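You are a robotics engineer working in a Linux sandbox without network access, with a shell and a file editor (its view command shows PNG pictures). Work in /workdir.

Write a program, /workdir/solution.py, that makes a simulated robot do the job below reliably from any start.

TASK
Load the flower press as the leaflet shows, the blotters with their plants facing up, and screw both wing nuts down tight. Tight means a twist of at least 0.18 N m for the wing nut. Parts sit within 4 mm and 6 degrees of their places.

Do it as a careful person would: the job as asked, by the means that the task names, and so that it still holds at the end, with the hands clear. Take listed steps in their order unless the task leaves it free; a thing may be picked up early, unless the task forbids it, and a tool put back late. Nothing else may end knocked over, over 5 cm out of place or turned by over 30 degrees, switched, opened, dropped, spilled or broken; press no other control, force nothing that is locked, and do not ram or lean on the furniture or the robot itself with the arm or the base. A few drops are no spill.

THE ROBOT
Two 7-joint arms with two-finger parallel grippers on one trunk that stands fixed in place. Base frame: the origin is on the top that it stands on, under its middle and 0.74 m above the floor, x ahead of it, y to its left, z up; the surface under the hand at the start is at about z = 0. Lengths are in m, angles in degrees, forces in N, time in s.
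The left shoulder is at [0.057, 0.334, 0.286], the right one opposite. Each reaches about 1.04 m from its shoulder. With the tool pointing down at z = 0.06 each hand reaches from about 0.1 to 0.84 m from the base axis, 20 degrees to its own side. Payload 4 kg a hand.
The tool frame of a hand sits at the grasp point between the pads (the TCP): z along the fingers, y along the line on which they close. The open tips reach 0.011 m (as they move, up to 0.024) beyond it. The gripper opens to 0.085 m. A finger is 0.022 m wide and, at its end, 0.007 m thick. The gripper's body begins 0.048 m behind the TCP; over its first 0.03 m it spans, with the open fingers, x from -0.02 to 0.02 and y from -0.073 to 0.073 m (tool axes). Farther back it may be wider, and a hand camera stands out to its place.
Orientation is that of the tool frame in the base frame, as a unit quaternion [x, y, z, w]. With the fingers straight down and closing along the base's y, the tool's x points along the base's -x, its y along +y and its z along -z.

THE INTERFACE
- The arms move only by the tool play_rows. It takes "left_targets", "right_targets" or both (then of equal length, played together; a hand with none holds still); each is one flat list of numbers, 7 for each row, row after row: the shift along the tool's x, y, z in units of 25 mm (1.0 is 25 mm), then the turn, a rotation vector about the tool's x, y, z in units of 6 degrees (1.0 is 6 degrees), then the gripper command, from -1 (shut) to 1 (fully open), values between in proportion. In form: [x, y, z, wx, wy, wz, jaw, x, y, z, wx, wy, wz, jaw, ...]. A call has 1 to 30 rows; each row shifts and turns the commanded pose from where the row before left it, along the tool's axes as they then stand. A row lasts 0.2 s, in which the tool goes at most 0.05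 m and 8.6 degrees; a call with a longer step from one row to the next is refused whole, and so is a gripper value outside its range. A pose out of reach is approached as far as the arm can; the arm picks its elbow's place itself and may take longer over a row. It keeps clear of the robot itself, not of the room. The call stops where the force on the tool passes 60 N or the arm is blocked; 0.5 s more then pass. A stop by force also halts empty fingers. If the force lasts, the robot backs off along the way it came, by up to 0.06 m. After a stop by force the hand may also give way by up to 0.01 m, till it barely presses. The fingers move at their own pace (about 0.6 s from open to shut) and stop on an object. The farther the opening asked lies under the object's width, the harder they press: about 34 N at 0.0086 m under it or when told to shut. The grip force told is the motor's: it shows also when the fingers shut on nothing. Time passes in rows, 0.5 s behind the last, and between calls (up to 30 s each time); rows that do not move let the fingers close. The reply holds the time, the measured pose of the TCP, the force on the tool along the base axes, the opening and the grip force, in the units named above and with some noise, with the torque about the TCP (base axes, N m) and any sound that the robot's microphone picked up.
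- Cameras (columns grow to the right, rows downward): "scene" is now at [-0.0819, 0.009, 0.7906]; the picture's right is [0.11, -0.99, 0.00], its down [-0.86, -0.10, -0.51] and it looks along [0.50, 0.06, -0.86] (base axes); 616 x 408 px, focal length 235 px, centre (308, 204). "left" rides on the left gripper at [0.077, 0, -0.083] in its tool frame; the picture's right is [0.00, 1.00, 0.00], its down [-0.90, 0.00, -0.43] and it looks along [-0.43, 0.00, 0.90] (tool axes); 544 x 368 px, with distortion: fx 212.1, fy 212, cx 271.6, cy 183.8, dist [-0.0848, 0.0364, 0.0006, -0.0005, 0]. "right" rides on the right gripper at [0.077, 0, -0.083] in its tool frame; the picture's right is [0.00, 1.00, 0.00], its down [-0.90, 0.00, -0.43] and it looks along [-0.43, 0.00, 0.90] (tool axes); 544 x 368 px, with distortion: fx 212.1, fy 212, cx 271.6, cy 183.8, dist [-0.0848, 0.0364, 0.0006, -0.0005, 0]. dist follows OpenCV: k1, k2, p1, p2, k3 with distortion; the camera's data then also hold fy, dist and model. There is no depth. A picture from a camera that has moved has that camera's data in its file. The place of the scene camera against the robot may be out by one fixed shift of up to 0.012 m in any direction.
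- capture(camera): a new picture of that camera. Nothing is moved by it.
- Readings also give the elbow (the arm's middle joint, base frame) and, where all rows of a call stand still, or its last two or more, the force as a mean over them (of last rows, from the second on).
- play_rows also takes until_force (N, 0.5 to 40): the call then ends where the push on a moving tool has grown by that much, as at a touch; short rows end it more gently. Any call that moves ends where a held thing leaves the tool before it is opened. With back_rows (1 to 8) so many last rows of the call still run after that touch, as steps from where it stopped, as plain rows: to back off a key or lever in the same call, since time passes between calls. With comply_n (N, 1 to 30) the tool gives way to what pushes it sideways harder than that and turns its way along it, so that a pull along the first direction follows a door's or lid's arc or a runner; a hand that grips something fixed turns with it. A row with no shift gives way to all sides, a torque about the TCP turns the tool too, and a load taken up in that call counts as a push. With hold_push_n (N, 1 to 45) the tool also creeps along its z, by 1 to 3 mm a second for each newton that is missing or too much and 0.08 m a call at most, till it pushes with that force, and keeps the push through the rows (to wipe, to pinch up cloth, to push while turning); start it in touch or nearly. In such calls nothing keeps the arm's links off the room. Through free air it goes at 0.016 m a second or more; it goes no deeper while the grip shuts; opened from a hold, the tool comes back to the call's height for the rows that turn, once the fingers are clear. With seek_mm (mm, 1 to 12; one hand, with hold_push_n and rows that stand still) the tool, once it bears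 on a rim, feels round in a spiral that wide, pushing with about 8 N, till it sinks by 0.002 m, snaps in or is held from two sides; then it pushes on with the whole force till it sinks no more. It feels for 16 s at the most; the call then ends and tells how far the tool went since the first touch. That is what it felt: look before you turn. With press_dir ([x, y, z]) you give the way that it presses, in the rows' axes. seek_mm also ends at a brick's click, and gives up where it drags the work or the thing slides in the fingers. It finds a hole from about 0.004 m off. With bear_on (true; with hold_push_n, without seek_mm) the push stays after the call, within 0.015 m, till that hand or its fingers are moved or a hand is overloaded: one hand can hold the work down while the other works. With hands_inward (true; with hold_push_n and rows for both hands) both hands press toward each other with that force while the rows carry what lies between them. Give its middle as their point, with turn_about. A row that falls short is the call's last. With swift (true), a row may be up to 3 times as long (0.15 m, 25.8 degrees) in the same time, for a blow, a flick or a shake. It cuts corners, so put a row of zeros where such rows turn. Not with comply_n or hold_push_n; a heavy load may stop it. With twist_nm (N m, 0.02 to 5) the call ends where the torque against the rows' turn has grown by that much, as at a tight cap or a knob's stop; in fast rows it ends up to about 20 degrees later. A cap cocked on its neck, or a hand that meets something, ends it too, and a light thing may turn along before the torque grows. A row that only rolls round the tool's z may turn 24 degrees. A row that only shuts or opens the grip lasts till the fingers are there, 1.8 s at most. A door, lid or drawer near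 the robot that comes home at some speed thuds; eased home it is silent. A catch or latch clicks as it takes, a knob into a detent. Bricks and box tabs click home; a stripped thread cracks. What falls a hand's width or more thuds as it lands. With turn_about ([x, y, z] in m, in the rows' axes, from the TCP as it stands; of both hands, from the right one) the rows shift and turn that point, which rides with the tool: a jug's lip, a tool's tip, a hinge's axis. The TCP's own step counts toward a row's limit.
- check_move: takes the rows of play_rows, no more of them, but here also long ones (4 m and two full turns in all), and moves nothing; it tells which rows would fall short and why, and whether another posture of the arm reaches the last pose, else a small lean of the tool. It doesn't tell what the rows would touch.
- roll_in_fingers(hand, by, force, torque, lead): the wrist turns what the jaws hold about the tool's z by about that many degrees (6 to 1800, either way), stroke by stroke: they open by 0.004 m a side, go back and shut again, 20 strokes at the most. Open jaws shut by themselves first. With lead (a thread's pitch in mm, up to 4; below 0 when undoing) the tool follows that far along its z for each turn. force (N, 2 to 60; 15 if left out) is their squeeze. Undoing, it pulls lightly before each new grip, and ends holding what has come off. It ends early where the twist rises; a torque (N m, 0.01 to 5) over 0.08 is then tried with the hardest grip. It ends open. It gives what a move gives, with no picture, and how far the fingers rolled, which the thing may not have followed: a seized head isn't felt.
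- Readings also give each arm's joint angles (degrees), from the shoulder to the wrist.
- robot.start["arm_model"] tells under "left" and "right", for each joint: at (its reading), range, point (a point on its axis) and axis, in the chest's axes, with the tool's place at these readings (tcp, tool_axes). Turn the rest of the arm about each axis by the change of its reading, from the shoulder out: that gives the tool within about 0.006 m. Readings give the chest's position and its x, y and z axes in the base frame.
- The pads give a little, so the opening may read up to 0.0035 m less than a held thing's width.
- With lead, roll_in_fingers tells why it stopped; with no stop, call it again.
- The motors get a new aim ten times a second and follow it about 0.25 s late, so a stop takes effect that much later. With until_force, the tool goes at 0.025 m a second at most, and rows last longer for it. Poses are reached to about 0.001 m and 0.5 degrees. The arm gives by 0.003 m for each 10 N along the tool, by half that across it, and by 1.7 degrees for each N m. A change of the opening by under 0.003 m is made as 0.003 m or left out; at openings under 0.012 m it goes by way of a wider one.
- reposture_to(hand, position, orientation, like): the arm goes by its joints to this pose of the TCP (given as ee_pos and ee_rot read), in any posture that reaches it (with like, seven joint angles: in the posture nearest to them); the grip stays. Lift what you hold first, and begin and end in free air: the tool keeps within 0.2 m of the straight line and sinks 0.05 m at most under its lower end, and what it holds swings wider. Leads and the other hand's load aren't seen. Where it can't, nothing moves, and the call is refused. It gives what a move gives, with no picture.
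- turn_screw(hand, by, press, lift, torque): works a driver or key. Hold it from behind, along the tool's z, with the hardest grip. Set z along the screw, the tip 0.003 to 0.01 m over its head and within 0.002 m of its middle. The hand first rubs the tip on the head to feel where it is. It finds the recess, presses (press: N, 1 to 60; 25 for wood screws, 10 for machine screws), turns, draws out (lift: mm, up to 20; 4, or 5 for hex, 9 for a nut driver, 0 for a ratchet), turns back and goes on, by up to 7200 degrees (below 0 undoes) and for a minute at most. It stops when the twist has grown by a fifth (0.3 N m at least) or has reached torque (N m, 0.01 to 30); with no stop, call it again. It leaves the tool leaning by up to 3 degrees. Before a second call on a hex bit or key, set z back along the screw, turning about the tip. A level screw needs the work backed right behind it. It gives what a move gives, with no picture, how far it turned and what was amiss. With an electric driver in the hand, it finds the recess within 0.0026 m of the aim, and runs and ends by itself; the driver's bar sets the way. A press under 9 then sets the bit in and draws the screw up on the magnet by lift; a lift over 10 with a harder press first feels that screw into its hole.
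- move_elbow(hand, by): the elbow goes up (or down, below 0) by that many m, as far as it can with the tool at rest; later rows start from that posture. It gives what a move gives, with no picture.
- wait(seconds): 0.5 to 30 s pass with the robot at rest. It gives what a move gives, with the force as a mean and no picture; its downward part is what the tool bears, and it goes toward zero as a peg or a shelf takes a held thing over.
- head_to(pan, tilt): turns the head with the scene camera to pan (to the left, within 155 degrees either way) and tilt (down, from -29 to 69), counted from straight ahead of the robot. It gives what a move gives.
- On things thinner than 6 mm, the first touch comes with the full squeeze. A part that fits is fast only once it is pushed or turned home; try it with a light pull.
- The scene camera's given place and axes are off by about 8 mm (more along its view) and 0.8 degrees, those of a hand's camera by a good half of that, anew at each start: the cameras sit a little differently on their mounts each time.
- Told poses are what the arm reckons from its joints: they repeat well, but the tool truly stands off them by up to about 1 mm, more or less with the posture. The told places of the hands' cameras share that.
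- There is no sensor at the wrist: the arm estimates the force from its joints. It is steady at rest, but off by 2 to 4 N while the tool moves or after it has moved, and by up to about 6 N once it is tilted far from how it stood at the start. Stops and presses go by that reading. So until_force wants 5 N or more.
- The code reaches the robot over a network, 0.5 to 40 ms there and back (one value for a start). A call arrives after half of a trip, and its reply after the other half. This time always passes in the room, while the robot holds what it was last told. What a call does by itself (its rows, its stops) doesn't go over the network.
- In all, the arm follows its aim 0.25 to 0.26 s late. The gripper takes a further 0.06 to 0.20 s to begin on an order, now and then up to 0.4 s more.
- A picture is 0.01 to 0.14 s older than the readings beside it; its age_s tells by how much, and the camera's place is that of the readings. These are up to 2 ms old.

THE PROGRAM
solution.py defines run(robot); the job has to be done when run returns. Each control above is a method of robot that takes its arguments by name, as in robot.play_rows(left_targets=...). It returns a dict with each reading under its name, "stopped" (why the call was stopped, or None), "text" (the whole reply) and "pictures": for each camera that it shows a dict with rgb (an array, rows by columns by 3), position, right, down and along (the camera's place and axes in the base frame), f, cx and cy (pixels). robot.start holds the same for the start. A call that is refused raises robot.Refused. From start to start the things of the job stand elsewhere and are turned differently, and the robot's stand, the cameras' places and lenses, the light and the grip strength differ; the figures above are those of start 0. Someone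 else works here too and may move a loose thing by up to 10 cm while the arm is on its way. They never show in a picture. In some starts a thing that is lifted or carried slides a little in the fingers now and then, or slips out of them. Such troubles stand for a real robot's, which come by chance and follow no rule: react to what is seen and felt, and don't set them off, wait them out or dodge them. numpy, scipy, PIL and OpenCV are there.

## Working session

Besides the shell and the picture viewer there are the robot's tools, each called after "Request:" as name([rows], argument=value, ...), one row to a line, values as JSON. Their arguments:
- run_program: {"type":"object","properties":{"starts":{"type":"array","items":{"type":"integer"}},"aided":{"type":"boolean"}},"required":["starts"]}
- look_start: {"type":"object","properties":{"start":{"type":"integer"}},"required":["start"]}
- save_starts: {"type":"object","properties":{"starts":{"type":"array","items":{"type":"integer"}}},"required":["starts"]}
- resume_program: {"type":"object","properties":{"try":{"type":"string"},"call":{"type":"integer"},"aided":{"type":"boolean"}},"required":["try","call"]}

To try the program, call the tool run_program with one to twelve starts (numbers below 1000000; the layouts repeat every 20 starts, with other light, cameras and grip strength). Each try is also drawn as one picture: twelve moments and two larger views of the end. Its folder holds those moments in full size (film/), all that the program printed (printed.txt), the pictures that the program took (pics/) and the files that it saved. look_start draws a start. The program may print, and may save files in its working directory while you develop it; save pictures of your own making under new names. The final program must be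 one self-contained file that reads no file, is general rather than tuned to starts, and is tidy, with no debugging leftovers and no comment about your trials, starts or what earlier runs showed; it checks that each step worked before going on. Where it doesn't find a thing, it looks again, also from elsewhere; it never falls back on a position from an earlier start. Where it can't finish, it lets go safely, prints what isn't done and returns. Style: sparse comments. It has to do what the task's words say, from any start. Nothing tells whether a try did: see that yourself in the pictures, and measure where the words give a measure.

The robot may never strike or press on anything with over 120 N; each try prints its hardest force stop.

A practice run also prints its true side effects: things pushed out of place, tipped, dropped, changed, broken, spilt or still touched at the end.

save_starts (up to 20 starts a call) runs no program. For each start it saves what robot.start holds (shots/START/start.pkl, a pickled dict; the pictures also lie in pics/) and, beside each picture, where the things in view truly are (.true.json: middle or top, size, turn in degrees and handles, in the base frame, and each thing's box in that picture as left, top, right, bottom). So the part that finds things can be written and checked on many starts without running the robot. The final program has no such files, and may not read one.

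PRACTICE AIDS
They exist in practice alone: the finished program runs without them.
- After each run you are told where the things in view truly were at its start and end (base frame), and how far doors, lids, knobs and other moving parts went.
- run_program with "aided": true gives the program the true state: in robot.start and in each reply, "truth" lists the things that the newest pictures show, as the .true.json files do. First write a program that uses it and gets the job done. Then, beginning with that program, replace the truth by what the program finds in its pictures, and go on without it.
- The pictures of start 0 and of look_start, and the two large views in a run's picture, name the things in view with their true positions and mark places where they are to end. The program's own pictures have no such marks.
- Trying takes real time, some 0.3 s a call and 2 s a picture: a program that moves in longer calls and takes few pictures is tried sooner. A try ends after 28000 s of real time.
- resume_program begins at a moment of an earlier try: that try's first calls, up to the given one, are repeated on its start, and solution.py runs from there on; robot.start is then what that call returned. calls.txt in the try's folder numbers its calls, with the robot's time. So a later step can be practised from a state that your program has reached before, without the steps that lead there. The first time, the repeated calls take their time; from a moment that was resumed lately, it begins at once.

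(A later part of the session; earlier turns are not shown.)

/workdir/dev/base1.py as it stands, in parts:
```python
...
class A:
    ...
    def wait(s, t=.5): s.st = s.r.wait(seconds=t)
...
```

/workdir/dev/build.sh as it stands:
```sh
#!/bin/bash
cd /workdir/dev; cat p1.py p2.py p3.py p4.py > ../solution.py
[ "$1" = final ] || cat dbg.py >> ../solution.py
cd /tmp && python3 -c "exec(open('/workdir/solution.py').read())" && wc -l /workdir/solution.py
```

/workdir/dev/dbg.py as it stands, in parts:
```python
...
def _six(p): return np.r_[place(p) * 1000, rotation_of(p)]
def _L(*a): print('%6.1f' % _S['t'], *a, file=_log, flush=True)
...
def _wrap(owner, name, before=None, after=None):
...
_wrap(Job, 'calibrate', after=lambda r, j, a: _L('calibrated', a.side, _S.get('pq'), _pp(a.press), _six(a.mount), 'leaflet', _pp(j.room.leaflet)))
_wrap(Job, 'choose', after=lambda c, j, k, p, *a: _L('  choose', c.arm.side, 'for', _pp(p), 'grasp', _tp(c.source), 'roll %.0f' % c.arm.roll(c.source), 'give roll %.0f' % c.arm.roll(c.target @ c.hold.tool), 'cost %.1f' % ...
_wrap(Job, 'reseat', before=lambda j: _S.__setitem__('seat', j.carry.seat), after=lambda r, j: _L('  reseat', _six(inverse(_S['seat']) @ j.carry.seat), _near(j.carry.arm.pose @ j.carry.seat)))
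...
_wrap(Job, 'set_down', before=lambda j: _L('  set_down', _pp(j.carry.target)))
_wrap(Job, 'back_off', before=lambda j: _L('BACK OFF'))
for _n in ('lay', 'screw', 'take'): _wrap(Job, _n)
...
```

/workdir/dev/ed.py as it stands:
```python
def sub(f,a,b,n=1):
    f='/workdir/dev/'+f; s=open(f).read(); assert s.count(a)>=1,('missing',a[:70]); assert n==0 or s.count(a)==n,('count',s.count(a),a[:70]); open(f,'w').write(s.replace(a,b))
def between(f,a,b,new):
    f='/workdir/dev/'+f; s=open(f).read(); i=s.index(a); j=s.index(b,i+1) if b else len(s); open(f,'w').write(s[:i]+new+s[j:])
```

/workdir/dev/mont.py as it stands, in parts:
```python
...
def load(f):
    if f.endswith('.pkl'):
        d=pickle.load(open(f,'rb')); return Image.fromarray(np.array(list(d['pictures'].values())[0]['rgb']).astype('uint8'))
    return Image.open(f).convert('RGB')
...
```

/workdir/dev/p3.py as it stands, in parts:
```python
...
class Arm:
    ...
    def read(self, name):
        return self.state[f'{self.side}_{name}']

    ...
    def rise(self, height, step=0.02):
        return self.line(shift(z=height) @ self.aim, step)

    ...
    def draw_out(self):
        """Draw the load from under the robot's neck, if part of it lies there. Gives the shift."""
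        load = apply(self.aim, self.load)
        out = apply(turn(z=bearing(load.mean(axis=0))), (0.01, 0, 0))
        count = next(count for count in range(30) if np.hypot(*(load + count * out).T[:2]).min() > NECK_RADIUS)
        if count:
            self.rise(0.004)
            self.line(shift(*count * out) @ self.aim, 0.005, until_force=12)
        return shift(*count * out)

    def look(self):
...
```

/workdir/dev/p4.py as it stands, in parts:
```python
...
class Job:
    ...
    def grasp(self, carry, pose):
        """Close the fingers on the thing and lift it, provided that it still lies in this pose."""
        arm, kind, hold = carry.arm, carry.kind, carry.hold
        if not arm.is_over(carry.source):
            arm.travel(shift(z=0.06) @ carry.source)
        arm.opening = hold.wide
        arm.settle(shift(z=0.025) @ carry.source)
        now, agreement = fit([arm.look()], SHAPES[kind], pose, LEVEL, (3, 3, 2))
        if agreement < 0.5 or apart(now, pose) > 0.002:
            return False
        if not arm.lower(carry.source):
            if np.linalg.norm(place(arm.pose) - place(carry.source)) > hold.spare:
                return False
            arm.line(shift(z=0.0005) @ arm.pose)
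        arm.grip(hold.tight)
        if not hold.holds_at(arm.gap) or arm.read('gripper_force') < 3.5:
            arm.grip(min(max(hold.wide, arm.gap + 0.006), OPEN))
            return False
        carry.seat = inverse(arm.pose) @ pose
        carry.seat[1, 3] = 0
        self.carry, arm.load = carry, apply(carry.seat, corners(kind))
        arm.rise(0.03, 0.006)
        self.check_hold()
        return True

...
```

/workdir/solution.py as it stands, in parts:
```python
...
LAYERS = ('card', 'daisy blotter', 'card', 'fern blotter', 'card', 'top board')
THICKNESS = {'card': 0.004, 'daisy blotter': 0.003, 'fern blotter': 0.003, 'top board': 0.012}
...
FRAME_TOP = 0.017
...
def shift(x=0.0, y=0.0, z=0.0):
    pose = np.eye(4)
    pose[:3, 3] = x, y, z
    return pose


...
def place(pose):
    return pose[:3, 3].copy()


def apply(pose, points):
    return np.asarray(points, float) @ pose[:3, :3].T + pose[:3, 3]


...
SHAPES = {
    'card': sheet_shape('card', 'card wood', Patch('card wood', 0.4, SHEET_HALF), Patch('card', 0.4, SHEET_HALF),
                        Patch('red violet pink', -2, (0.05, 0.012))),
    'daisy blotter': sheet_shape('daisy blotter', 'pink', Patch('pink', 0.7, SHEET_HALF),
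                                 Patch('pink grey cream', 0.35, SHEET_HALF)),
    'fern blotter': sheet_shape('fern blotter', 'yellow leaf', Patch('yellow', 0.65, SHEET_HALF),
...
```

```bash
cd /workdir/dev; python3 - <<'E'
from ed import *
sub('p3.py','''        load = apply(self.aim, self.load)
        out = apply(turn''','''        start, load = place(self.aim), apply(self.aim, self.load)
        out = apply(turn''')
sub('p3.py',"        return shift(*count * out)\n","        return shift(*(place(self.aim) - start)[:2])\n")
sub('p4.py',"        arm.rise(0.03, 0.006)\n","        carry.source = arm.draw_out() @ carry.source\n        arm.rise(0.03, 0.006)\n")
sub('dbg.py',"_wrap(Job, 'back_off'","_wrap(Arm, 'draw_out', after=lambda r, a: r[:3, 3].any() and _L('  draw_out', _six(r), a.read('wrist_force')))\n_wrap(Job, 'back_off'")
sub('dbg.py',"'cost %.1f' % c.hold.cost","'cost %.1f' % c.hold.cost, type(c.hold).__name__")
E
cat > resume.py <<'E'

_lay0, _screw0 = Job.lay, Job.screw
_R = dict(n=0)
def _lay(j, k):
    if j.level < FRAME_TOP + sum(THICKNESS[x] for x in LAYERS[:DONE]) - 1e-6: j.level += THICKNESS[k]
    else: _lay0(j, k)
def _screw(j, s):
    if DONE > 6 and s < 0: j.wings[s] = 0
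    else: _screw0(j, s)
Job.lay, Job.screw = _lay, _screw
Job.tighten = lambda j, s: None
_run2 = run
def run(robot):
    class R:
        Refused = robot.Refused
        start = {**START, **{k: v for k, v in robot.wait(seconds=0.5).items() if k != 'pictures'}}
        start['pictures'] = {c: robot.capture(camera=c)['pictures'][c] for c in ('left', 'right')}
        def __getattr__(s, n): return getattr(robot, n)
    SHAPES['press'].pattern[0].colours += ' red violet yellow'; SHAPES['press'].pattern[2].colours = 'table'
    _run2(R())
E
cat > mkres.sh <<'E'
#!/bin/bash
# mkres.sh layout steps_done
cd /workdir/dev; ./build.sh && cat resume.py >> ../solution.py && python3 -c "
import pickle,json,numpy as np
S=pickle.load(open('/workdir/shots/$1/start.pkl','rb')); print('false = False; START =',json.dumps({k:S[k] for k in('arm_model','chest position')},default=lambda a:np.asarray(a).tolist()))" >> ../solution.py; echo "DONE = $2" >> ../solution.py
E
chmod +x mkres.sh; ./mkres.sh 12 5
```

```text
1417 /workdir/solution.py
```

Request:
resume_program(try="037_start1012", call=306, aided=true)

```text
start 1012: the program ran to its end; ended at 582 s after 187 calls; force stops 0; side effects: none; picture: runs/041_start1012/film.png
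truly, at the start (base frame, m): corrugated card middle [0.241, 0.301, 0.016], turned -98.0 degrees; daisy blotter middle [0.299, -0.251, 0.016], turned -102.0 degrees; corrugated card middle [0.387, -0.27, 0.016], turned -102.0 degrees; fern blotter middle [0.33, 0.289, 0.016], turned -98.0 degrees; corrugated card middle [0.211, -0.233, 0.016], turned -102.0 degrees; press top board middle [0.168, 0.035, 0.006], turned -131.0 degrees; wing nut middle [0.441, 0.06, 0.009], turned 11.0 degrees; wing nut middle [0.149, 0.208, 0.009], turned -146.0 degrees; press bottom board middle [0.33, 0.01, 0.032], turned -90.0 degrees; round mold tube middle [0.4, -0.47, 0.038], turned -90.0 degrees; flower press leaflet middle [0.582, 0.007, 0.133], turned -89.0 degrees; sheet rest middle [0.299, -0.251, 0.007], turned -102.0 degrees; six-sided mold tube middle [0.295, -0.43, 0.038], turned -98.0 degrees; sheet rest middle [0.33, 0.289, 0.007], turned -98.0 degrees; square mold tube middle [0.305, -0.515, 0.038], turned -78.0 degrees
truly, at the end (base frame, m): corrugated card middle [0.331, 0.009, 0.026], turned -90.0 degrees; daisy blotter middle [0.331, 0.01, 0.022], turned -90.0 degrees; fern blotter middle [0.331, 0.01, 0.029], turned -91.0 degrees; corrugated card middle [0.332, 0.011, 0.033], turned -90.0 degrees; press top board middle [0.331, 0.01, 0.041], turned -91.0 degrees; wing nut middle [0.33, 0.08, 0.062], turned 60.0 degrees; wing nut middle [0.33, -0.06, 0.062], turned -151.0 degrees; mast stand middle [0.1, 0.625, 0.011], turned -90.0 degrees; cabin roof middle [0.215, 0.68, 0.027], turned -90.0 degrees; purple peg doll middle [-0.03, 0.655, 0.027], turned 180.0 degrees; wick bar middle [0.225, -0.725, 0.007], turned -87.0 degrees; ark leaflet middle [0.394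, 0.8, 0.133], turned -90.0 degrees; square mold tube middle [0.305, -0.515, 0.038], turned -78.0 degrees; six-sided mold tube middle [0.295, -0.43, 0.038], turned -98.0 degrees
The press is loaded and both wing nuts are tight.
t 581.7 calls 184 pics 21
```

```bash
cd /workdir/dev; ./L 041_start1012 'choose|draw_out|reseat|grasp|locate|SETB' | head -12; ./mkres.sh 11 7
```

```text
 437.4 choose right for (97.0 44.9 26.0 yaw 48.0 tilt 0.0) grasp (113.1 62.7 35.3 yaw 48.0 lean 0.0) roll -34 give roll 37 cost 0.6 Hold
 445.0 locate top board (95.1 44.7 11.3 yaw 46.7 tilt 1.4) q 0.78 TRUE board [0.096, 0.045, 0.006] yaw -133.0 tilt 0 z [0.0, 0.012]
 445.0 choose right for (95.1 44.7 11.3 yaw 46.7 tilt 1.4) grasp (97.7 47.1 23.0 yaw 46.8 lean 10.5) roll -32 give roll 34 cost 0.7 Hold
 467.3 draw_out [54.29 25.54 0. 0. 0. 0. ] [-0.9, -0.3, 1.9]
 469.1 grasp top board True q 0.58 [-0.29 -0.13 -0. -0. -0. 0.18]
 471.6 reseat [ 0.99 0.08 -6.13 -0.07 -0.49 -0. ] TRUE board [0.15, 0.07, 0.097] yaw -133.0 tilt 1 z [0.09, 0.104]
 489.2 choose right for (148.9 205.1 0.0 yaw -47.1 tilt 0.0) grasp (148.9 205.1 27.3 yaw -47.1 lean 0.0) roll -128 give roll -15 cost 0.0 Hold
 497.2 locate wing nut (149.2 208.1 0.0 yaw 33.5 tilt 0.0) q 0.83 TRUE wing nut [0.149, 0.208, 0.009] yaw -146.0 tilt 0 z [0.0, 0.018]
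 497.2 choose right for (149.2 208.1 0.0 yaw 33.5 tilt 0.0) grasp (149.2 208.1 27.3 yaw 33.5 lean 0.0) roll -47 give roll -15 cost 0.0 Hold
 503.2 locate wing nut (149.1 208.7 0.0 yaw 34.8 tilt 0.0) q 0.95 TRUE wing nut [0.149, 0.208, 0.009] yaw -146.0 tilt 0 z [0.0, 0.018]
 503.2 choose right for (149.1 208.7 0.0 yaw 34.8 tilt 0.0) grasp (149.1 208.7 27.3 yaw 34.8 lean 0.0) roll -46 give roll -15 cost 0.0 Hold
 516.2 grasp wing nut True q 0.96 [-0.16 -0.16 0. 0. 0. -0.54]
1417 /workdir/solution.py
```

Request:
resume_program(try="037_start1011", call=513, aided=true)

```text
start 1011: the program ran to its end; ended at 1023 s after 206 calls; force stops 0; side effects: none; picture: runs/042_start1011/film.png
truly, at the start (base frame, m): corrugated card middle [0.179, 0.273, 0.016], turned -88.0 degrees; daisy blotter middle [0.151, -0.157, 0.016], turned -91.0 degrees; corrugated card middle [0.241, -0.158, 0.016], turned -91.0 degrees; fern blotter middle [0.269, 0.275, 0.016], turned -88.0 degrees; corrugated card middle [0.061, -0.155, 0.016], turned -91.0 degrees; press top board middle [0.359, 0.278, 0.02], turned -88.0 degrees; wing nut middle [0.051, 0.163, 0.009], turned 108.0 degrees; wing nut middle [0.166, 0.068, 0.009], turned 2.0 degrees; flower press leaflet middle [0.538, 0.049, 0.133], turned -86.0 degrees; press bottom board middle [0.28, 0.06, 0.032], turned -90.0 degrees; grooved mullion middle [0.58, 0.701, 0.081], turned 90.0 degrees; sheet rest middle [0.269, 0.275, 0.007], turned -88.0 degrees; sheet rest middle [0.151, -0.157, 0.007], turned -91.0 degrees; six-sided mold tube middle [0.245, -0.38, 0.038], turned -98.0 degrees; round mold tube middle [0.35, -0.42, 0.038], turned -90.0 degrees
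truly, at the end (base frame, m): corrugated card middle [0.28, 0.059, 0.033], turned -89.0 degrees; corrugated card middle [0.281, 0.061, 0.026], turned -90.0 degrees; corrugated card middle [0.281, 0.061, 0.019], turned -89.0 degrees; press top board middle [0.28, 0.059, 0.041], turned -90.0 degrees; wing nut middle [0.28, -0.011, 0.056], turned -35.0 degrees; wing nut middle [0.281, 0.129, 0.062], turned 60.0 degrees; ark mast middle [0.05, 0.675, 0.068], turned -90.0 degrees; cabin roof middle [0.165, 0.73, 0.027], turned -90.0 degrees; mast stand middle [0.05, 0.675, 0.011], turned -90.0 degrees; wick bar middle [0.175, -0.675, 0.007], turned -87.0 degrees; purple peg doll middle [-0.08, 0.705, 0.027], turned 180.0 degrees; ark leaflet middle [0.344, 0.85, 0.133], turned -90.0 degrees; square mold tube middle [0.255, -0.465, 0.038], turned -78.0 degrees; wick pin middle [0.35, -0.845, 0.052], turned -90.0 degrees
The press is loaded and both wing nuts are tight.
t 1023.2 calls 203 pics 21
```

```bash
cd /workdir/dev; ./L 042_start1011 'choose|draw_out|reseat|grasp|locate|SETB|grip|set_down|lower' | head -50
```

```text
 815.1 choose right for (101.9 69.0 0.0 yaw -2.6 tilt 0.0) grasp (101.9 69.0 27.3 yaw -2.6 lean 0.0) roll -87 give roll -4 cost 0.0 Hold
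 825.0 locate wing nut (96.4 75.5 9.0 yaw 18.7 tilt 115.0) q 0.67 TRUE wing nut [0.099, 0.067, 0.006] yaw 22.0 tilt 112 z [-0.007, 0.019]
 825.0 choose right for (96.4 75.5 9.0 yaw 18.7 tilt 115.0) grasp (98.7 68.6 24.8 yaw 40.0 lean 0.0) roll -44 give roll 34 cost 0.0 Pinch
 831.6 locate wing nut (96.0 75.5 9.0 yaw 18.0 tilt 115.0) q 0.83 TRUE wing nut [0.099, 0.067, 0.006] yaw 22.0 tilt 112 z [-0.007, 0.019]
 831.6 choose right for (96.0 75.5 9.0 yaw 18.0 tilt 115.0) grasp (98.3 68.6 24.8 yaw 40.0 lean 0.0) roll -45 give roll -13 cost 0.0 Pinch
 839.1 lower True (98.5 68.7 24.6 yaw 40.0 lean 0.0) miss [0.24 0.05 0.2 0. 0. 0.01] F [0.7, -0.9, 1.7]
 841.1 grip 0.0000 0.0112 35.7
 842.8 grasp wing nut True q 0.63 [ 0.05 -0.03 -0. -0. 0. -9.92]
 842.8 set_down (141.6 154.9 10.0 yaw 45.0 tilt 115.0)
 847.9 lower True (141.5 154.1 30.2 yaw 66.7 lean 0.4) miss [ 0.69 0.18 0.03 0.03 -0.02 0.25] F [0.0, -0.1, 3.1]
 849.8 grip 0.0490 0.0496 0.0
 854.3 locate wing nut (135.9 153.3 9.0 yaw 65.4 tilt 115.0) q 0.93 TRUE wing nut [0.144, 0.15, 0.006] yaw 67.0 tilt 118 z [-0.007, 0.018]
 854.3 choose right for (135.9 153.3 9.0 yaw 65.4 tilt 115.0) grasp (147.2 148.1 23.5 yaw 155.4 lean 0.0) roll 76 give roll -75 cost 0.0 Hold
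 860.8 locate wing nut (135.7 153.8 9.0 yaw 67.4 tilt 115.0) q 0.87 TRUE wing nut [0.144, 0.15, 0.006] yaw 67.0 tilt 118 z [-0.007, 0.018]
 860.8 choose right for (135.7 153.8 9.0 yaw 67.4 tilt 115.0) grasp (147.3 149.0 23.5 yaw 157.4 lean 0.0) roll 78 give roll -75 cost 0.0 Hold
 875.5 lower True (146.7 148.5 23.1 yaw 157.6 lean 0.0) miss [ 0.3 -0.68 0.41 0. 0. -0.24] F [-0.1, -0.3, 1.3]
 877.2 grip 0.0270 0.0332 21.5
 879.0 grasp wing nut True q 0.85 [-0.31 0.06 0. -0. -0. -0.73]
 879.0 set_down (192.0 128.8 10.0 yaw -90.0 tilt 115.0)
 888.1 lower True (180.1 129.5 23.5 yaw 0.7 lean 0.2) miss [ 0.28 -0.71 0.81 -0.11 0.11 -0.44] F [0.4, -0.7, -0.1]
 889.8 grip 0.0460 0.0461 0.1
 894.7 locate wing nut (193.0 128.9 9.0 yaw -92.3 tilt 115.0) q 0.81 TRUE wing nut [0.185, 0.129, 0.006] yaw -90.0 tilt 112 z [-0.007, 0.019]
 894.7 choose right for (193.0 128.9 9.0 yaw -92.3 tilt 115.0) grasp (177.4 129.5 25.9 yaw 177.7 lean 30.0) roll 83 give roll -104 cost 1.0 Hold
 911.5 lower True (177.2 129.8 25.7 yaw 178.0 lean 29.9) miss [ 0.23 0.28 0.08 -0.11 0.09 -0.3 ] F [0.8, -0.9, 1.4]
 913.7 grip 0.0270 0.0332 21.9
 915.4 grasp wing nut True q 0.74 [-0.47 0.32 0. -0. -0. -3.06]
 915.4 set_down (193.0 178.9 6.0 yaw 90.0 tilt 32.0)
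 925.5 SETBACK in set_down stopped in row 16 (right hand): the held thing left the tool; the commanded pose is now the measured one
 925.5 SETBACK in take stopped in row 16 (right hand): the held thing left the tool; the commanded pose is now the measured one
 928.4 grip 0.0460 0.0461 0.0
 946.2 choose right for (426.5 337.6 0.0 yaw -117.8 tilt 0.0) grasp (425.5 335.7 28.8 yaw 62.2 lean 10.0) roll 1 give roll -5 cost 0.7 Hold
 965.5 locate wing nut (425.3 339.1 0.0 yaw 2.1 tilt 0.0) q 0.86 TRUE wing nut [0.425, 0.338, 0.009] yaw 2.0 tilt 0 z [0.0, 0.018]
 965.5 choose right for (425.3 339.1 0.0 yaw 2.1 tilt 0.0) grasp (419.1 338.8 29.5 yaw 2.1 lean 30.0) roll -71 give roll -6 cost 2.0 Hold
 972.3 locate wing nut (425.1 338.9 0.0 yaw 2.6 tilt 0.0) q 0.84 TRUE wing nut [0.425, 0.338, 0.009] yaw 2.0 tilt 0 z [0.0, 0.018]
 972.3 choose right for (425.1 338.9 0.0 yaw 2.6 tilt 0.0) grasp (418.9 338.7 29.5 yaw 2.6 lean 30.0) roll -70 give roll -6 cost 2.0 Hold
 981.8 lower True (419.1 339.0 29.4 yaw 2.3 lean 30.3) miss [ 0.11 -0.33 0.23 -0.17 0.27 0.26] F [0.8, -1.1, 0.9]
 983.9 grip 0.0000 0.0124 36.1
 985.6 grasp wing nut True q 0.64 [-0.3 -0.35 0. 0. 0. 0.85]
1003.2 lower True (276.9 125.3 82.3 yaw 60.4 lean 30.5) miss [-0.05 -0.21 -0.84 -0.04 0.18 0.18] F [-1.4, -0.3, 3.6]
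1005.1 grip 0.0290 0.0292 0.1
```

```bash
cd /workdir/dev; python3 - <<'E'
s=open('p3.py').read().rstrip('\n')+'\n'; open('p3.py','w').write(s)
E
./build.sh; grep -n -B4 -- "-- holds" ../solution.py
```

```text
1414 /workdir/solution.py
778-        position = self.read('ee_pos') - camera_pose(picture)[:3, :3] @ self.from_camera
779-        view = View({**picture, 'position': position}, self.mount, self.table_colour, self.pose)
780-        self.table_colour = view.table_colour
781-        return view
782:# ---------------------------------------------------------------- holds
```

Request:
run_program(starts=[1022,1023,1024,1025,1027,1030,1031,1032,1033,1035,1038,1039], aided=true)

```text
start 1022: the program ran to its end; ended at 1679 s after 1071 calls; force stops 0; side effects: none; picture: runs/043_start1022/film.png
truly, at the start (base frame, m): corrugated card middle [0.229, 0.233, 0.016], turned -88.0 degrees; daisy blotter middle [0.272, -0.227, 0.016], turned -80.0 degrees; corrugated card middle [0.361, -0.212, 0.016], turned -80.0 degrees; fern blotter middle [0.319, 0.236, 0.016], turned -88.0 degrees; corrugated card middle [0.183, -0.242, 0.016], turned -80.0 degrees; press top board middle [0.39, 0.333, 0.015], turned -59.0 degrees; wing nut middle [0.087, 0.135, 0.009], turned 83.0 degrees; wing nut middle [0.178, -0.12, 0.009], turned 97.0 degrees; flower press leaflet middle [0.602, 0.01, 0.133], turned -91.0 degrees; sheet rest middle [0.319, 0.236, 0.007], turned -88.0 degrees; round mold tube middle [0.4, -0.47, 0.038], turned -90.0 degrees; six-sided mold tube middle [0.295, -0.43, 0.038], turned -98.0 degrees; sheet rest middle [0.272, -0.227, 0.007], turned -80.0 degrees; press bottom board middle [0.33, 0.01, 0.032], turned -90.0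 degrees; square mold tube middle [0.305, -0.515, 0.038], turned -78.0 degrees
truly, at the end (base frame, m): corrugated card middle [0.349, 0.018, 0.035], turned -80.0 degrees; daisy blotter middle [0.348, 0.019, 0.031], turned -80.0 degrees; corrugated card middle [0.348, 0.018, 0.028], turned -80.0 degrees; fern blotter middle [0.349, 0.018, 0.038], turned -79.0 degrees; corrugated card middle [0.349, 0.019, 0.042], turned -80.0 degrees; press top board middle [0.348, 0.019, 0.05], turned -80.0 degrees; wing nut middle [0.36, -0.05, 0.065], turned -50.0 degrees; wing nut middle [0.334, 0.088, 0.07], turned 93.0 degrees; ark mast middle [0.1, 0.625, 0.068], turned -90.0 degrees; mast stand middle [0.1, 0.625, 0.011], turned -90.0 degrees; purple peg doll middle [-0.03, 0.655, 0.027], turned 180.0 degrees; blue peg doll middle [-0.03, 0.735, 0.027], turned 180.0 degrees; wooden giraffe middle [0.04, 0.867, 0.042], turned -88.0 degrees; wick bar middle [0.225, -0.725, 0.007], turned -87.0 degrees; wooden sheep middle [-0.035, 0.889, 0.02], turned -97.0 degrees; ark leaflet middle [0.394, 0.8, 0.133], turned -90.0 degrees
Setback: the wing nut does not go onto the bolt
Setback: no wing nut is to be seen within reach
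Setback: no wing nut is to be seen within reach
Setback: no wing nut is to be seen within reach
Setback: no wing nut is to be seen within reach
Setback: no wing nut is to be seen within reach
Not done: screw down the second wing nut
t 1678.8 calls 1071 pics 146

start 1023: the program ran to its end; ended at 1005 s after 618 calls; force stops 0; side effects: none; picture: runs/043_start1023/film.png
truly, at the start (base frame, m): corrugated card middle [0.479, 0.412, 0.016], turned -119.0 degrees; daisy blotter middle [0.243, -0.033, 0.016], turned -135.0 degrees; corrugated card middle [0.307, -0.097, 0.016], turned -135.0 degrees; fern blotter middle [0.558, 0.368, 0.016], turned -119.0 degrees; corrugated card middle [0.18, 0.031, 0.016], turned -135.0 degrees; press top board middle [0.525, 0.113, 0.006], turned -139.0 degrees; wing nut middle [0.317, 0.207, 0.009], turned 9.0 degrees; wing nut middle [0.145, 0.19, 0.009], turned -54.0 degrees; flower press leaflet middle [0.597, -0.035, 0.133], turned -137.0 degrees; press bottom board middle [0.417, 0.163, 0.032], turned -135.0 degrees; sheet rest middle [0.243, -0.033, 0.007], turned -135.0 degrees; sheet rest middle [0.558, 0.368, 0.007], turned -119.0 degrees; six-sided mold tube middle [0.081, -0.124, 0.038], turned -143.0 degrees; round mold tube middle [0.127, -0.226, 0.038], turned -135.0 degrees
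truly, at the end (base frame, m): corrugated card middle [0.418, 0.162, 0.033], turned -136.0 degrees; daisy blotter middle [0.418, 0.163, 0.022], turned -136.0 degrees; corrugated card middle [0.417, 0.163, 0.019], turned -136.0 degrees; fern blotter middle [0.418, 0.162, 0.029], turned -135.0 degrees; corrugated card middle [0.418, 0.164, 0.026], turned -136.0 degrees; press top board middle [0.418, 0.162, 0.041], turned -136.0 degrees; wing nut middle [0.367, 0.113, 0.056], turned -121.0 degrees; wing nut middle [0.467, 0.212, 0.056], turned 159.0 degrees; candle mold leaflet middle [0.098, -0.529, 0.133], turned -135.0 degrees; wick pin middle [-0.173, -0.527, 0.052], turned -135.0 degrees
The press is loaded and both wing nuts are tight.
t 1004.6 calls 618 pics 58

start 1024: the program ran to its end; ended at 977 s after 618 calls; force stops 0; side effects: none; picture: runs/043_start1024/film.png
truly, at the start (base frame, m): corrugated card middle [0.238, 0.283, 0.016], turned -84.0 degrees; daisy blotter middle [0.307, -0.252, 0.016], turned -102.0 degrees; corrugated card middle [0.395, -0.271, 0.016], turned -102.0 degrees; fern blotter middle [0.327, 0.291, 0.016], turned -84.0 degrees; corrugated card middle [0.219, -0.234, 0.016], turned -102.0 degrees; press top board middle [0.396, 0.271, 0.02], turned -75.0 degrees; wing nut middle [0.104, -0.085, 0.009], turned -147.0 degrees; wing nut middle [0.192, -0.037, 0.009], turned 153.0 degrees; flower press leaflet middle [0.591, 0.063, 0.133], turned -89.0 degrees; round mold tube middle [0.4, -0.47, 0.038], turned -90.0 degrees; six-sided mold tube middle [0.295, -0.43, 0.038], turned -98.0 degrees; square mold tube middle [0.305, -0.515, 0.038], turned -78.0 degrees; sheet rest middle [0.307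, -0.252, 0.007], turned -102.0 degrees; press bottom board middle [0.33, 0.01, 0.032], turned -90.0 degrees; candle mold leaflet middle [0.593, -0.705, 0.133], turned -90.0 degrees; sheet rest middle [0.328, 0.291, 0.007], turned -84.0 degrees
truly, at the end (base frame, m): corrugated card middle [0.329, 0.009, 0.026], turned -90.0 degrees; daisy blotter middle [0.329, 0.01, 0.022], turned -90.0 degrees; corrugated card middle [0.329, 0.01, 0.019], turned -90.0 degrees; fern blotter middle [0.329, 0.01, 0.029], turned -90.0 degrees; corrugated card middle [0.33, 0.011, 0.033], turned -90.0 degrees; press top board middle [0.329, 0.01, 0.041], turned -90.0 degrees; wing nut middle [0.33, -0.06, 0.056], turned -134.0 degrees; wing nut middle [0.33, 0.08, 0.056], turned 43.0 degrees; mast stand middle [0.1, 0.625, 0.011], turned -90.0 degrees; cabin roof middle [0.215, 0.68, 0.027], turned -90.0 degrees; purple peg doll middle [-0.03, 0.655, 0.027], turned 180.0 degrees; blue peg doll middle [-0.03, 0.735, 0.027], turned 180.0 degrees; wick bar middle [0.225, -0.725, 0.007], turned -87.0 degrees; ark leaflet middle [0.394, 0.8, 0.133], turned -90.0 degrees; square mold tube middle [0.305, -0.515, 0.038], turned -78.0 degrees; six-sided mold tube middle [0.295, -0.43, 0.038], turned -98.0 degrees
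The press is loaded and both wing nuts are tight.
t 977.3 calls 618 pics 56

start 1025: the program ran to its end; ended at 1014 s after 619 calls; force stops 0; side effects: none; picture: runs/043_start1025/film.png
truly, at the start (base frame, m): corrugated card middle [0.227, 0.261, 0.016], turned -83.0 degrees; daisy blotter middle [0.299, -0.253, 0.016], turned -80.0 degrees; corrugated card middle [0.388, -0.238, 0.016], turned -80.0 degrees; fern blotter middle [0.317, 0.272, 0.016], turned -83.0 degrees; corrugated card middle [0.211, -0.268, 0.016], turned -80.0 degrees; press top board middle [0.406, 0.282, 0.02], turned -83.0 degrees; wing nut middle [0.22, -0.004, 0.009], turned 49.0 degrees; wing nut middle [0.431, 0.035, 0.009], turned 131.0 degrees; round mold tube middle [0.4, -0.47, 0.038], turned -90.0 degrees; sheet rest middle [0.299, -0.253, 0.007], turned -80.0 degrees; six-sided mold tube middle [0.295, -0.43, 0.038], turned -98.0 degrees; flower press leaflet middle [0.589, -0.041, 0.133], turned -90.0 degrees; press bottom board middle [0.33, 0.01, 0.032], turned -90.0 degrees; square mold tube middle [0.305, -0.515, 0.038], turned -78.0 degrees; sheet rest middle [0.317, 0.272, 0.007], turned -83.0 degrees
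truly, at the end (base frame, m): corrugated card middle [0.331, 0.009, 0.033], turned -90.0 degrees; corrugated card middle [0.33, 0.01, 0.019], turned -90.0 degrees; fern blotter middle [0.331, 0.011, 0.029], turned -90.0 degrees; corrugated card middle [0.33, 0.01, 0.026], turned -91.0 degrees; press top board middle [0.331, 0.01, 0.041], turned -90.0 degrees; wing nut middle [0.33, -0.06, 0.056], turned 52.0 degrees; wing nut middle [0.33, 0.08, 0.056], turned 78.0 degrees; ark mast middle [0.1, 0.625, 0.068], turned -90.0 degrees; mast stand middle [0.1, 0.625, 0.011], turned -90.0 degrees; cabin roof middle [0.215, 0.68, 0.027], turned -90.0 degrees; purple peg doll middle [-0.03, 0.655, 0.027], turned 180.0 degrees; blue peg doll middle [-0.03, 0.735, 0.027], turned 180.0 degrees; wooden giraffe middle [0.04, 0.867, 0.042], turned -88.0 degrees; wick bar middle [0.225, -0.725, 0.007], turned -87.0 degrees; wooden sheep middle [-0.035, 0.889, 0.02], turned -97.0 degrees; ark leaflet middle [0.394, 0.8, 0.133], turned -90.0 degrees
The press is loaded and both wing nuts are tight.
t 1014.5 calls 619 pics 55

start 1027: the program ran to its end; ended at 1012 s after 648 calls; force stops 0; side effects: none; picture: runs/043_start1027/film.png
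truly, at the start (base frame, m): corrugated card middle [0.169, 0.312, 0.016], turned -80.0 degrees; daisy blotter middle [0.337, -0.156, 0.016], turned -109.0 degrees; corrugated card middle [0.422, -0.186, 0.016], turned -109.0 degrees; fern blotter middle [0.257, 0.328, 0.016], turned -80.0 degrees; corrugated card middle [0.252, -0.126, 0.016], turned -109.0 degrees; press top board middle [0.346, 0.344, 0.02], turned -80.0 degrees; flower press leaflet middle [0.592, 0.121, 0.133], turned -91.0 degrees; press bottom board middle [0.33, 0.11, 0.032], turned -90.0 degrees; sheet rest middle [0.337, -0.156, 0.007], turned -109.0 degrees; sheet rest middle [0.257, 0.328, 0.007], turned -80.0 degrees; round mold tube middle [0.4, -0.37, 0.038], turned -90.0 degrees; six-sided mold tube middle [0.295, -0.33, 0.038], turned -98.0 degrees
truly, at the end (base frame, m): corrugated card middle [0.331, 0.11, 0.033], turned -90.0 degrees; daisy blotter middle [0.331, 0.109, 0.022], turned -90.0 degrees; corrugated card middle [0.331, 0.109, 0.019], turned -90.0 degrees; fern blotter middle [0.331, 0.109, 0.029], turned -91.0 degrees; corrugated card middle [0.33, 0.11, 0.026], turned -90.0 degrees; press top board middle [0.331, 0.109, 0.041], turned -90.0 degrees; wing nut middle [0.33, 0.04, 0.056], turned 156.0 degrees; wing nut middle [0.33, 0.18, 0.056], turned -52.0 degrees; ark mast middle [0.1, 0.725, 0.068], turned -90.0 degrees; mast stand middle [0.1, 0.725, 0.011], turned -90.0 degrees; purple peg doll middle [-0.03, 0.755, 0.027], turned -180.0 degrees; cabin roof middle [0.215, 0.78, 0.027], turned -90.0 degrees; wick bar middle [0.225, -0.625, 0.007], turned -87.0 degrees; blue peg doll middle [-0.03, 0.835, 0.027], turned -180.0 degrees; wooden giraffe middle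 [0.04, 0.968, 0.042], turned -88.0 degrees; ark leaflet middle [0.394, 0.9, 0.133], turned -90.0 degrees
Setback: stopped in row 5 (right hand): the held thing left the tool; the commanded pose is now the measured one
The press is loaded and both wing nuts are tight.
t 1011.8 calls 648 pics 60

start 1030: the program ran to its end; ended at 947 s after 580 calls; force stops 0; side effects: none; picture: runs/043_start1030/film.png
truly, at the start (base frame, m): corrugated card middle [0.189, 0.721, 0.016], turned -97.0 degrees; daisy blotter middle [0.24, 0.199, 0.016], turned -83.0 degrees; corrugated card middle [0.329, 0.21, 0.016], turned -83.0 degrees; fern blotter middle [0.278, 0.71, 0.016], turned -97.0 degrees; corrugated card middle [0.15, 0.187, 0.016], turned -83.0 degrees; press top board middle [0.446, 0.727, 0.016], turned 166.0 degrees; wing nut middle [0.224, 0.33, 0.009], turned 17.0 degrees; wing nut middle [0.125, 0.563, 0.009], turned 165.0 degrees; round mold tube middle [0.35, -0.02, 0.038], turned -90.0 degrees; six-sided mold tube middle [0.245, 0.02, 0.038], turned -98.0 degrees; square mold tube middle [0.255, -0.065, 0.038], turned -78.0 degrees; sheet rest middle [0.24, 0.199, 0.007], turned -83.0 degrees; sheet rest middle [0.278, 0.71, 0.007], turned -97.0 degrees; candle mold leaflet middle [0.544, -0.255, 0.133], turned -90.0 degrees; press bottom board middle [0.28, 0.46, 0.032], turned -90.0 degrees
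truly, at the end (base frame, m): corrugated card middle [0.28, 0.459, 0.033], turned -91.0 degrees; daisy blotter middle [0.281, 0.46, 0.022], turned 89.0 degrees; corrugated card middle [0.28, 0.459, 0.019], turned 90.0 degrees; fern blotter middle [0.28, 0.459, 0.029], turned -91.0 degrees; corrugated card middle [0.281, 0.459, 0.026], turned 89.0 degrees; press top board middle [0.279, 0.459, 0.041], turned -91.0 degrees; wing nut middle [0.28, 0.39, 0.056], turned -52.0 degrees; wing nut middle [0.281, 0.53, 0.056], turned 129.0 degrees; sheet rest middle [0.278, 0.709, 0.007], turned -97.0 degrees; press bottom board middle [0.28, 0.46, 0.032], turned -90.0 degrees
The press is loaded and both wing nuts are tight.
t 947.0 calls 580 pics 55

start 1031: the program ran to its end; ended at 984 s after 605 calls; force stops 0; side effects: none; picture: runs/043_start1031/film.png
truly, at the start (base frame, m): corrugated card middle [0.178, 0.273, 0.016], turned -88.0 degrees; daisy blotter middle [0.152, -0.156, 0.016], turned -91.0 degrees; corrugated card middle [0.242, -0.158, 0.016], turned -91.0 degrees; fern blotter middle [0.268, 0.275, 0.016], turned -88.0 degrees; corrugated card middle [0.062, -0.155, 0.016], turned -91.0 degrees; press top board middle [0.358, 0.278, 0.02], turned -88.0 degrees; wing nut middle [0.051, 0.163, 0.009], turned 108.0 degrees; flower press leaflet middle [0.538, 0.049, 0.133], turned -86.0 degrees; sheet rest middle [0.268, 0.275, 0.007], turned -88.0 degrees; press bottom board middle [0.28, 0.06, 0.032], turned -90.0 degrees; sheet rest middle [0.152, -0.156, 0.007], turned -91.0 degrees; round mold tube middle [0.35, -0.42, 0.038], turned -90.0 degrees; six-sided mold tube middle [0.245, -0.38, 0.038], turned -98.0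 degrees
truly, at the end (base frame, m): corrugated card middle [0.28, 0.058, 0.033], turned -91.0 degrees; daisy blotter middle [0.281, 0.06, 0.022], turned -91.0 degrees; corrugated card middle [0.281, 0.061, 0.026], turned -91.0 degrees; fern blotter middle [0.281, 0.059, 0.029], turned -91.0 degrees; press top board middle [0.28, 0.059, 0.041], turned -91.0 degrees; wing nut middle [0.28, -0.01, 0.056], turned 165.0 degrees; wing nut middle [0.28, 0.13, 0.056], turned -37.0 degrees; ark mast middle [0.05, 0.675, 0.068], turned -90.0 degrees; cabin roof middle [0.165, 0.73, 0.027], turned -90.0 degrees; mast stand middle [0.05, 0.675, 0.011], turned -90.0 degrees; wick bar middle [0.175, -0.675, 0.007], turned -87.0 degrees; purple peg doll middle [-0.08, 0.705, 0.027], turned -180.0 degrees; blue peg doll middle [-0.08, 0.785, 0.027], turned -180.0 degrees; ark leaflet middle [0.344, 0.85, 0.133], turned -90.0 degrees; square mold tube middle [0.255, -0.465, 0.038], turned -78.0 degrees; wick pin middle [0.35, -0.845, 0.052], turned -90.0 degrees
The press is loaded and both wing nuts are tight.
t 984.4 calls 605 pics 54

start 1032: the program ran to its end; ended at 1034 s after 647 calls; force stops 0; side effects: none; picture: runs/043_start1032/film.png
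truly, at the start (base frame, m): corrugated card middle [0.241, 0.301, 0.016], turned -98.0 degrees; daisy blotter middle [0.299, -0.251, 0.016], turned -102.0 degrees; corrugated card middle [0.387, -0.269, 0.016], turned -102.0 degrees; fern blotter middle [0.33, 0.289, 0.016], turned -98.0 degrees; corrugated card middle [0.211, -0.233, 0.016], turned -102.0 degrees; press top board middle [0.168, 0.035, 0.006], turned -131.0 degrees; wing nut middle [0.441, 0.061, 0.009], turned 11.0 degrees; wing nut middle [0.149, 0.208, 0.009], turned -146.0 degrees; flower press leaflet middle [0.582, 0.007, 0.133], turned -89.0 degrees; sheet rest middle [0.299, -0.251, 0.007], turned -102.0 degrees; press bottom board middle [0.33, 0.01, 0.032], turned -90.0 degrees; six-sided mold tube middle [0.295, -0.43, 0.038], turned -98.0 degrees; sheet rest middle [0.33, 0.289, 0.007], turned -98.0 degrees; round mold tube middle [0.4, -0.47, 0.038], turned -90.0 degrees; square mold tube middle [0.305, -0.515, 0.038], turned -78.0 degrees
truly, at the end (base frame, m): corrugated card middle [0.332, 0.008, 0.033], turned -90.0 degrees; corrugated card middle [0.33, 0.008, 0.019], turned -90.0 degrees; fern blotter middle [0.331, 0.009, 0.029], turned 90.0 degrees; corrugated card middle [0.331, 0.009, 0.026], turned -90.0 degrees; press top board middle [0.331, 0.008, 0.041], turned -90.0 degrees; wing nut middle [0.33, 0.08, 0.056], turned -39.0 degrees; wing nut middle [0.33, -0.06, 0.056], turned 119.0 degrees; mast stand middle [0.1, 0.625, 0.011], turned -90.0 degrees; cabin roof middle [0.215, 0.68, 0.027], turned -90.0 degrees; purple peg doll middle [-0.03, 0.655, 0.027], turned -180.0 degrees; wick bar middle [0.225, -0.725, 0.007], turned -87.0 degrees; ark leaflet middle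 [0.394, 0.8, 0.133], turned -90.0 degrees; square mold tube middle [0.305, -0.515, 0.038], turned -78.0 degrees; six-sided mold tube middle [0.295, -0.43, 0.038], turned -98.0 degrees
The press is loaded and both wing nuts are tight.
t 1033.9 calls 647 pics 59

start 1033: the program ran to its end; ended at 1046 s after 644 calls; force stops 0; side effects: none; picture: runs/043_start1033/film.png
truly, at the start (base frame, m): corrugated card middle [0.547, 0.406, 0.016], turned -123.0 degrees; daisy blotter middle [0.252, -0.008, 0.016], turned -142.0 degrees; corrugated card middle [0.307, -0.079, 0.016], turned -142.0 degrees; fern blotter middle [0.622, 0.356, 0.016], turned -123.0 degrees; corrugated card middle [0.197, 0.063, 0.016], turned -142.0 degrees; press top board middle [0.508, 0.11, 0.006], turned -119.0 degrees; wing nut middle [0.415, -0.013, 0.009], turned -146.0 degrees; flower press leaflet middle [0.604, -0.024, 0.133], turned -135.0 degrees; sheet rest middle [0.252, -0.008, 0.007], turned -142.0 degrees; press bottom board middle [0.417, 0.163, 0.032], turned -135.0 degrees; sheet rest middle [0.622, 0.356, 0.007], turned -123.0 degrees; round mold tube middle [0.127, -0.226, 0.038], turned -135.0 degrees; six-sided mold tube middle [0.081, -0.124, 0.038], turned -143.0 degrees
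truly, at the end (base frame, m): corrugated card middle [0.416, 0.162, 0.033], turned -135.0 degrees; daisy blotter middle [0.417, 0.163, 0.022], turned -136.0 degrees; corrugated card middle [0.417, 0.161, 0.019], turned -135.0 degrees; fern blotter middle [0.417, 0.163, 0.029], turned -135.0 degrees; corrugated card middle [0.417, 0.162, 0.026], turned -135.0 degrees; press top board middle [0.417, 0.162, 0.041], turned -135.0 degrees; wing nut middle [0.467, 0.212, 0.056], turned 140.0 degrees; candle mold leaflet middle [0.098, -0.529, 0.133], turned -135.0 degrees; wick pin middle [-0.173, -0.527, 0.052], turned -135.0 degrees
The press is loaded and both wing nuts are tight.
t 1045.7 calls 644 pics 58

start 1035: the program ran to its end; ended at 1003 s after 622 calls; force stops 0; side effects: none; picture: runs/043_start1035/film.png
truly, at the start (base frame, m): corrugated card middle [0.264, 0.697, 0.016], turned -101.0 degrees; daisy blotter middle [0.205, 0.168, 0.016], turned -92.0 degrees; corrugated card middle [0.295, 0.164, 0.016], turned -92.0 degrees; fern blotter middle [0.352, 0.68, 0.016], turned -101.0 degrees; corrugated card middle [0.115, 0.171, 0.016], turned -92.0 degrees; press top board middle [0.441, 0.662, 0.02], turned -101.0 degrees; wing nut middle [0.377, 0.439, 0.009], turned -83.0 degrees; wing nut middle [0.407, 0.374, 0.009], turned -100.0 degrees; round mold tube middle [0.35, -0.07, 0.038], turned -90.0 degrees; six-sided mold tube middle [0.245, -0.03, 0.038], turned -98.0 degrees; square mold tube middle [0.255, -0.115, 0.038], turned -78.0 degrees; sheet rest middle [0.352, 0.68, 0.007], turned -101.0 degrees; sheet rest middle [0.205, 0.168, 0.007], turned -92.0 degrees; flower press leaflet middle [0.54, 0.34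, 0.133], turned -88.0 degrees; press bottom board middle [0.28, 0.41, 0.032], turned -90.0 degrees; candle mold leaflet middle [0.544, -0.305, 0.133], turned -90.0 degrees
truly, at the end (base frame, m): corrugated card middle [0.281, 0.41, 0.033], turned -90.0 degrees; corrugated card middle [0.28, 0.409, 0.019], turned 90.0 degrees; fern blotter middle [0.281, 0.41, 0.029], turned -90.0 degrees; corrugated card middle [0.281, 0.411, 0.026], turned 90.0 degrees; press top board middle [0.281, 0.41, 0.041], turned -90.0 degrees; wing nut middle [0.28, 0.34, 0.056], turned 84.0 degrees; wing nut middle [0.281, 0.48, 0.056], turned 110.0 degrees; sheet rest middle [0.352, 0.68, 0.007], turned -101.0 degrees; ark mast middle [0.05, 1.025, 0.068], turned -90.0 degrees; wick pin middle [0.35, -0.495, 0.052], turned -90.0 degrees
Setback: stopped in row 17 (left hand): the held thing left the tool; the commanded pose is now the measured one
The press is loaded and both wing nuts are tight.
t 1003.1 calls 622 pics 60

start 1038: the program ran to its end; ended at 1052 s after 636 calls; force stops 0; side effects: none; picture: runs/043_start1038/film.png
truly, at the start (base frame, m): corrugated card middle [0.223, 0.303, 0.016], turned -101.0 degrees; daisy blotter middle [0.334, -0.251, 0.016], turned -91.0 degrees; corrugated card middle [0.424, -0.253, 0.016], turned -91.0 degrees; fern blotter middle [0.311, 0.285, 0.016], turned -101.0 degrees; corrugated card middle [0.244, -0.249, 0.016], turned -91.0 degrees; press top board middle [0.451, 0.318, 0.017], turned 152.0 degrees; wing nut middle [0.464, -0.034, 0.009], turned 72.0 degrees; wing nut middle [0.179, -0.096, 0.009], turned 2.0 degrees; flower press leaflet middle [0.598, -0.017, 0.133], turned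 -89.0 degrees; press bottom board middle [0.33, 0.01, 0.032], turned -90.0 degrees; sheet rest middle [0.334, -0.251, 0.007], turned -91.0 degrees; round mold tube middle [0.4, -0.47, 0.038], turned -90.0 degrees; sheet rest middle [0.311, 0.285, 0.007], turned -101.0 degrees; six-sided mold tube middle [0.295, -0.43, 0.038], turned -98.0 degrees; square mold tube middle [0.305, -0.515, 0.038], turned -78.0 degrees
truly, at the end (base frame, m): corrugated card middle [0.33, 0.01, 0.033], turned -90.0 degrees; daisy blotter middle [0.33, 0.009, 0.022], turned -90.0 degrees; corrugated card middle [0.33, 0.009, 0.019], turned -90.0 degrees; fern blotter middle [0.33, 0.011, 0.029], turned 90.0 degrees; corrugated card middle [0.331, 0.011, 0.026], turned -90.0 degrees; press top board middle [0.33, 0.011, 0.041], turned 90.0 degrees; wing nut middle [0.33, -0.06, 0.056], turned 36.0 degrees; wing nut middle [0.33, 0.08, 0.056], turned -112.0 degrees; ark mast middle [0.1, 0.625, 0.068], turned -90.0 degrees; mast stand middle [0.1, 0.625, 0.011], turned -90.0 degrees; cabin roof middle [0.215, 0.68, 0.027], turned -90.0 degrees; purple peg doll middle [-0.03, 0.655, 0.027], turned 180.0 degrees; blue peg doll middle [-0.03, 0.735, 0.027], turned 180.0 degrees; wick bar middle [0.225, -0.725, 0.007], turned -87.0 degrees; ark leaflet middle [0.394, 0.8, 0.133], turned -90.0 degrees; square mold tube middle [0.305, -0.515, 0.038], turned -78.0 degrees
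The press is loaded and both wing nuts are tight.
t 1052.0 calls 636 pics 56

start 1039: the program ran to its end; ended at 1009 s after 614 calls; force stops 0; side effects: none; picture: runs/043_start1039/film.png
truly, at the start (base frame, m): corrugated card middle [0.198, 0.246, 0.016], turned -87.0 degrees; daisy blotter middle [0.272, -0.242, 0.016], turned -111.0 degrees; corrugated card middle [0.356, -0.274, 0.016], turned -111.0 degrees; fern blotter middle [0.288, 0.251, 0.016], turned -87.0 degrees; corrugated card middle [0.188, -0.209, 0.016], turned -111.0 degrees; press top board middle [0.411, 0.233, 0.02], turned -79.0 degrees; wing nut middle [0.446, 0.109, 0.009], turned -152.0 degrees; wing nut middle [0.428, -0.049, 0.009], turned 134.0 degrees; flower press leaflet middle [0.588, 0.004, 0.133], turned -89.0 degrees; press bottom board middle [0.33, 0.01, 0.032], turned -90.0 degrees; sheet rest middle [0.288, 0.251, 0.007], turned -87.0 degrees; round mold tube middle [0.4, -0.47, 0.038], turned -90.0 degrees; sheet rest middle [0.272, -0.242, 0.007], turned -111.0 degrees; six-sided mold tube middle [0.295, -0.43, 0.038], turned -98.0 degrees; square mold tube middle [0.305, -0.515, 0.038], turned -78.0 degrees
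truly, at the end (base frame, m): corrugated card middle [0.33, 0.01, 0.026], turned -91.0 degrees; daisy blotter middle [0.329, 0.011, 0.022], turned -90.0 degrees; corrugated card middle [0.33, 0.01, 0.019], turned -90.0 degrees; fern blotter middle [0.329, 0.01, 0.029], turned -90.0 degrees; corrugated card middle [0.329, 0.012, 0.033], turned -91.0 degrees; press top board middle [0.329, 0.011, 0.041], turned -90.0 degrees; wing nut middle [0.33, -0.06, 0.056], turned 27.0 degrees; wing nut middle [0.33, 0.08, 0.056], turned 62.0 degrees; ark mast middle [0.1, 0.625, 0.068], turned -90.0 degrees; mast stand middle [0.1, 0.625, 0.011], turned -90.0 degrees; cabin roof middle [0.215, 0.68, 0.027], turned -90.0 degrees; purple peg doll middle [-0.03, 0.655, 0.027], turned 180.0 degrees; blue peg doll middle [-0.03, 0.735, 0.027], turned 180.0 degrees; wooden giraffe middle [0.04, 0.867, 0.042], turned -88.0 degrees; wick bar middle [0.225, -0.725, 0.007], turned -87.0 degrees; wooden sheep middle [-0.035, 0.889, 0.02], turned -97.0 degrees
The press is loaded and both wing nuts are tight.
t 1009.4 calls 614 pics 55
```

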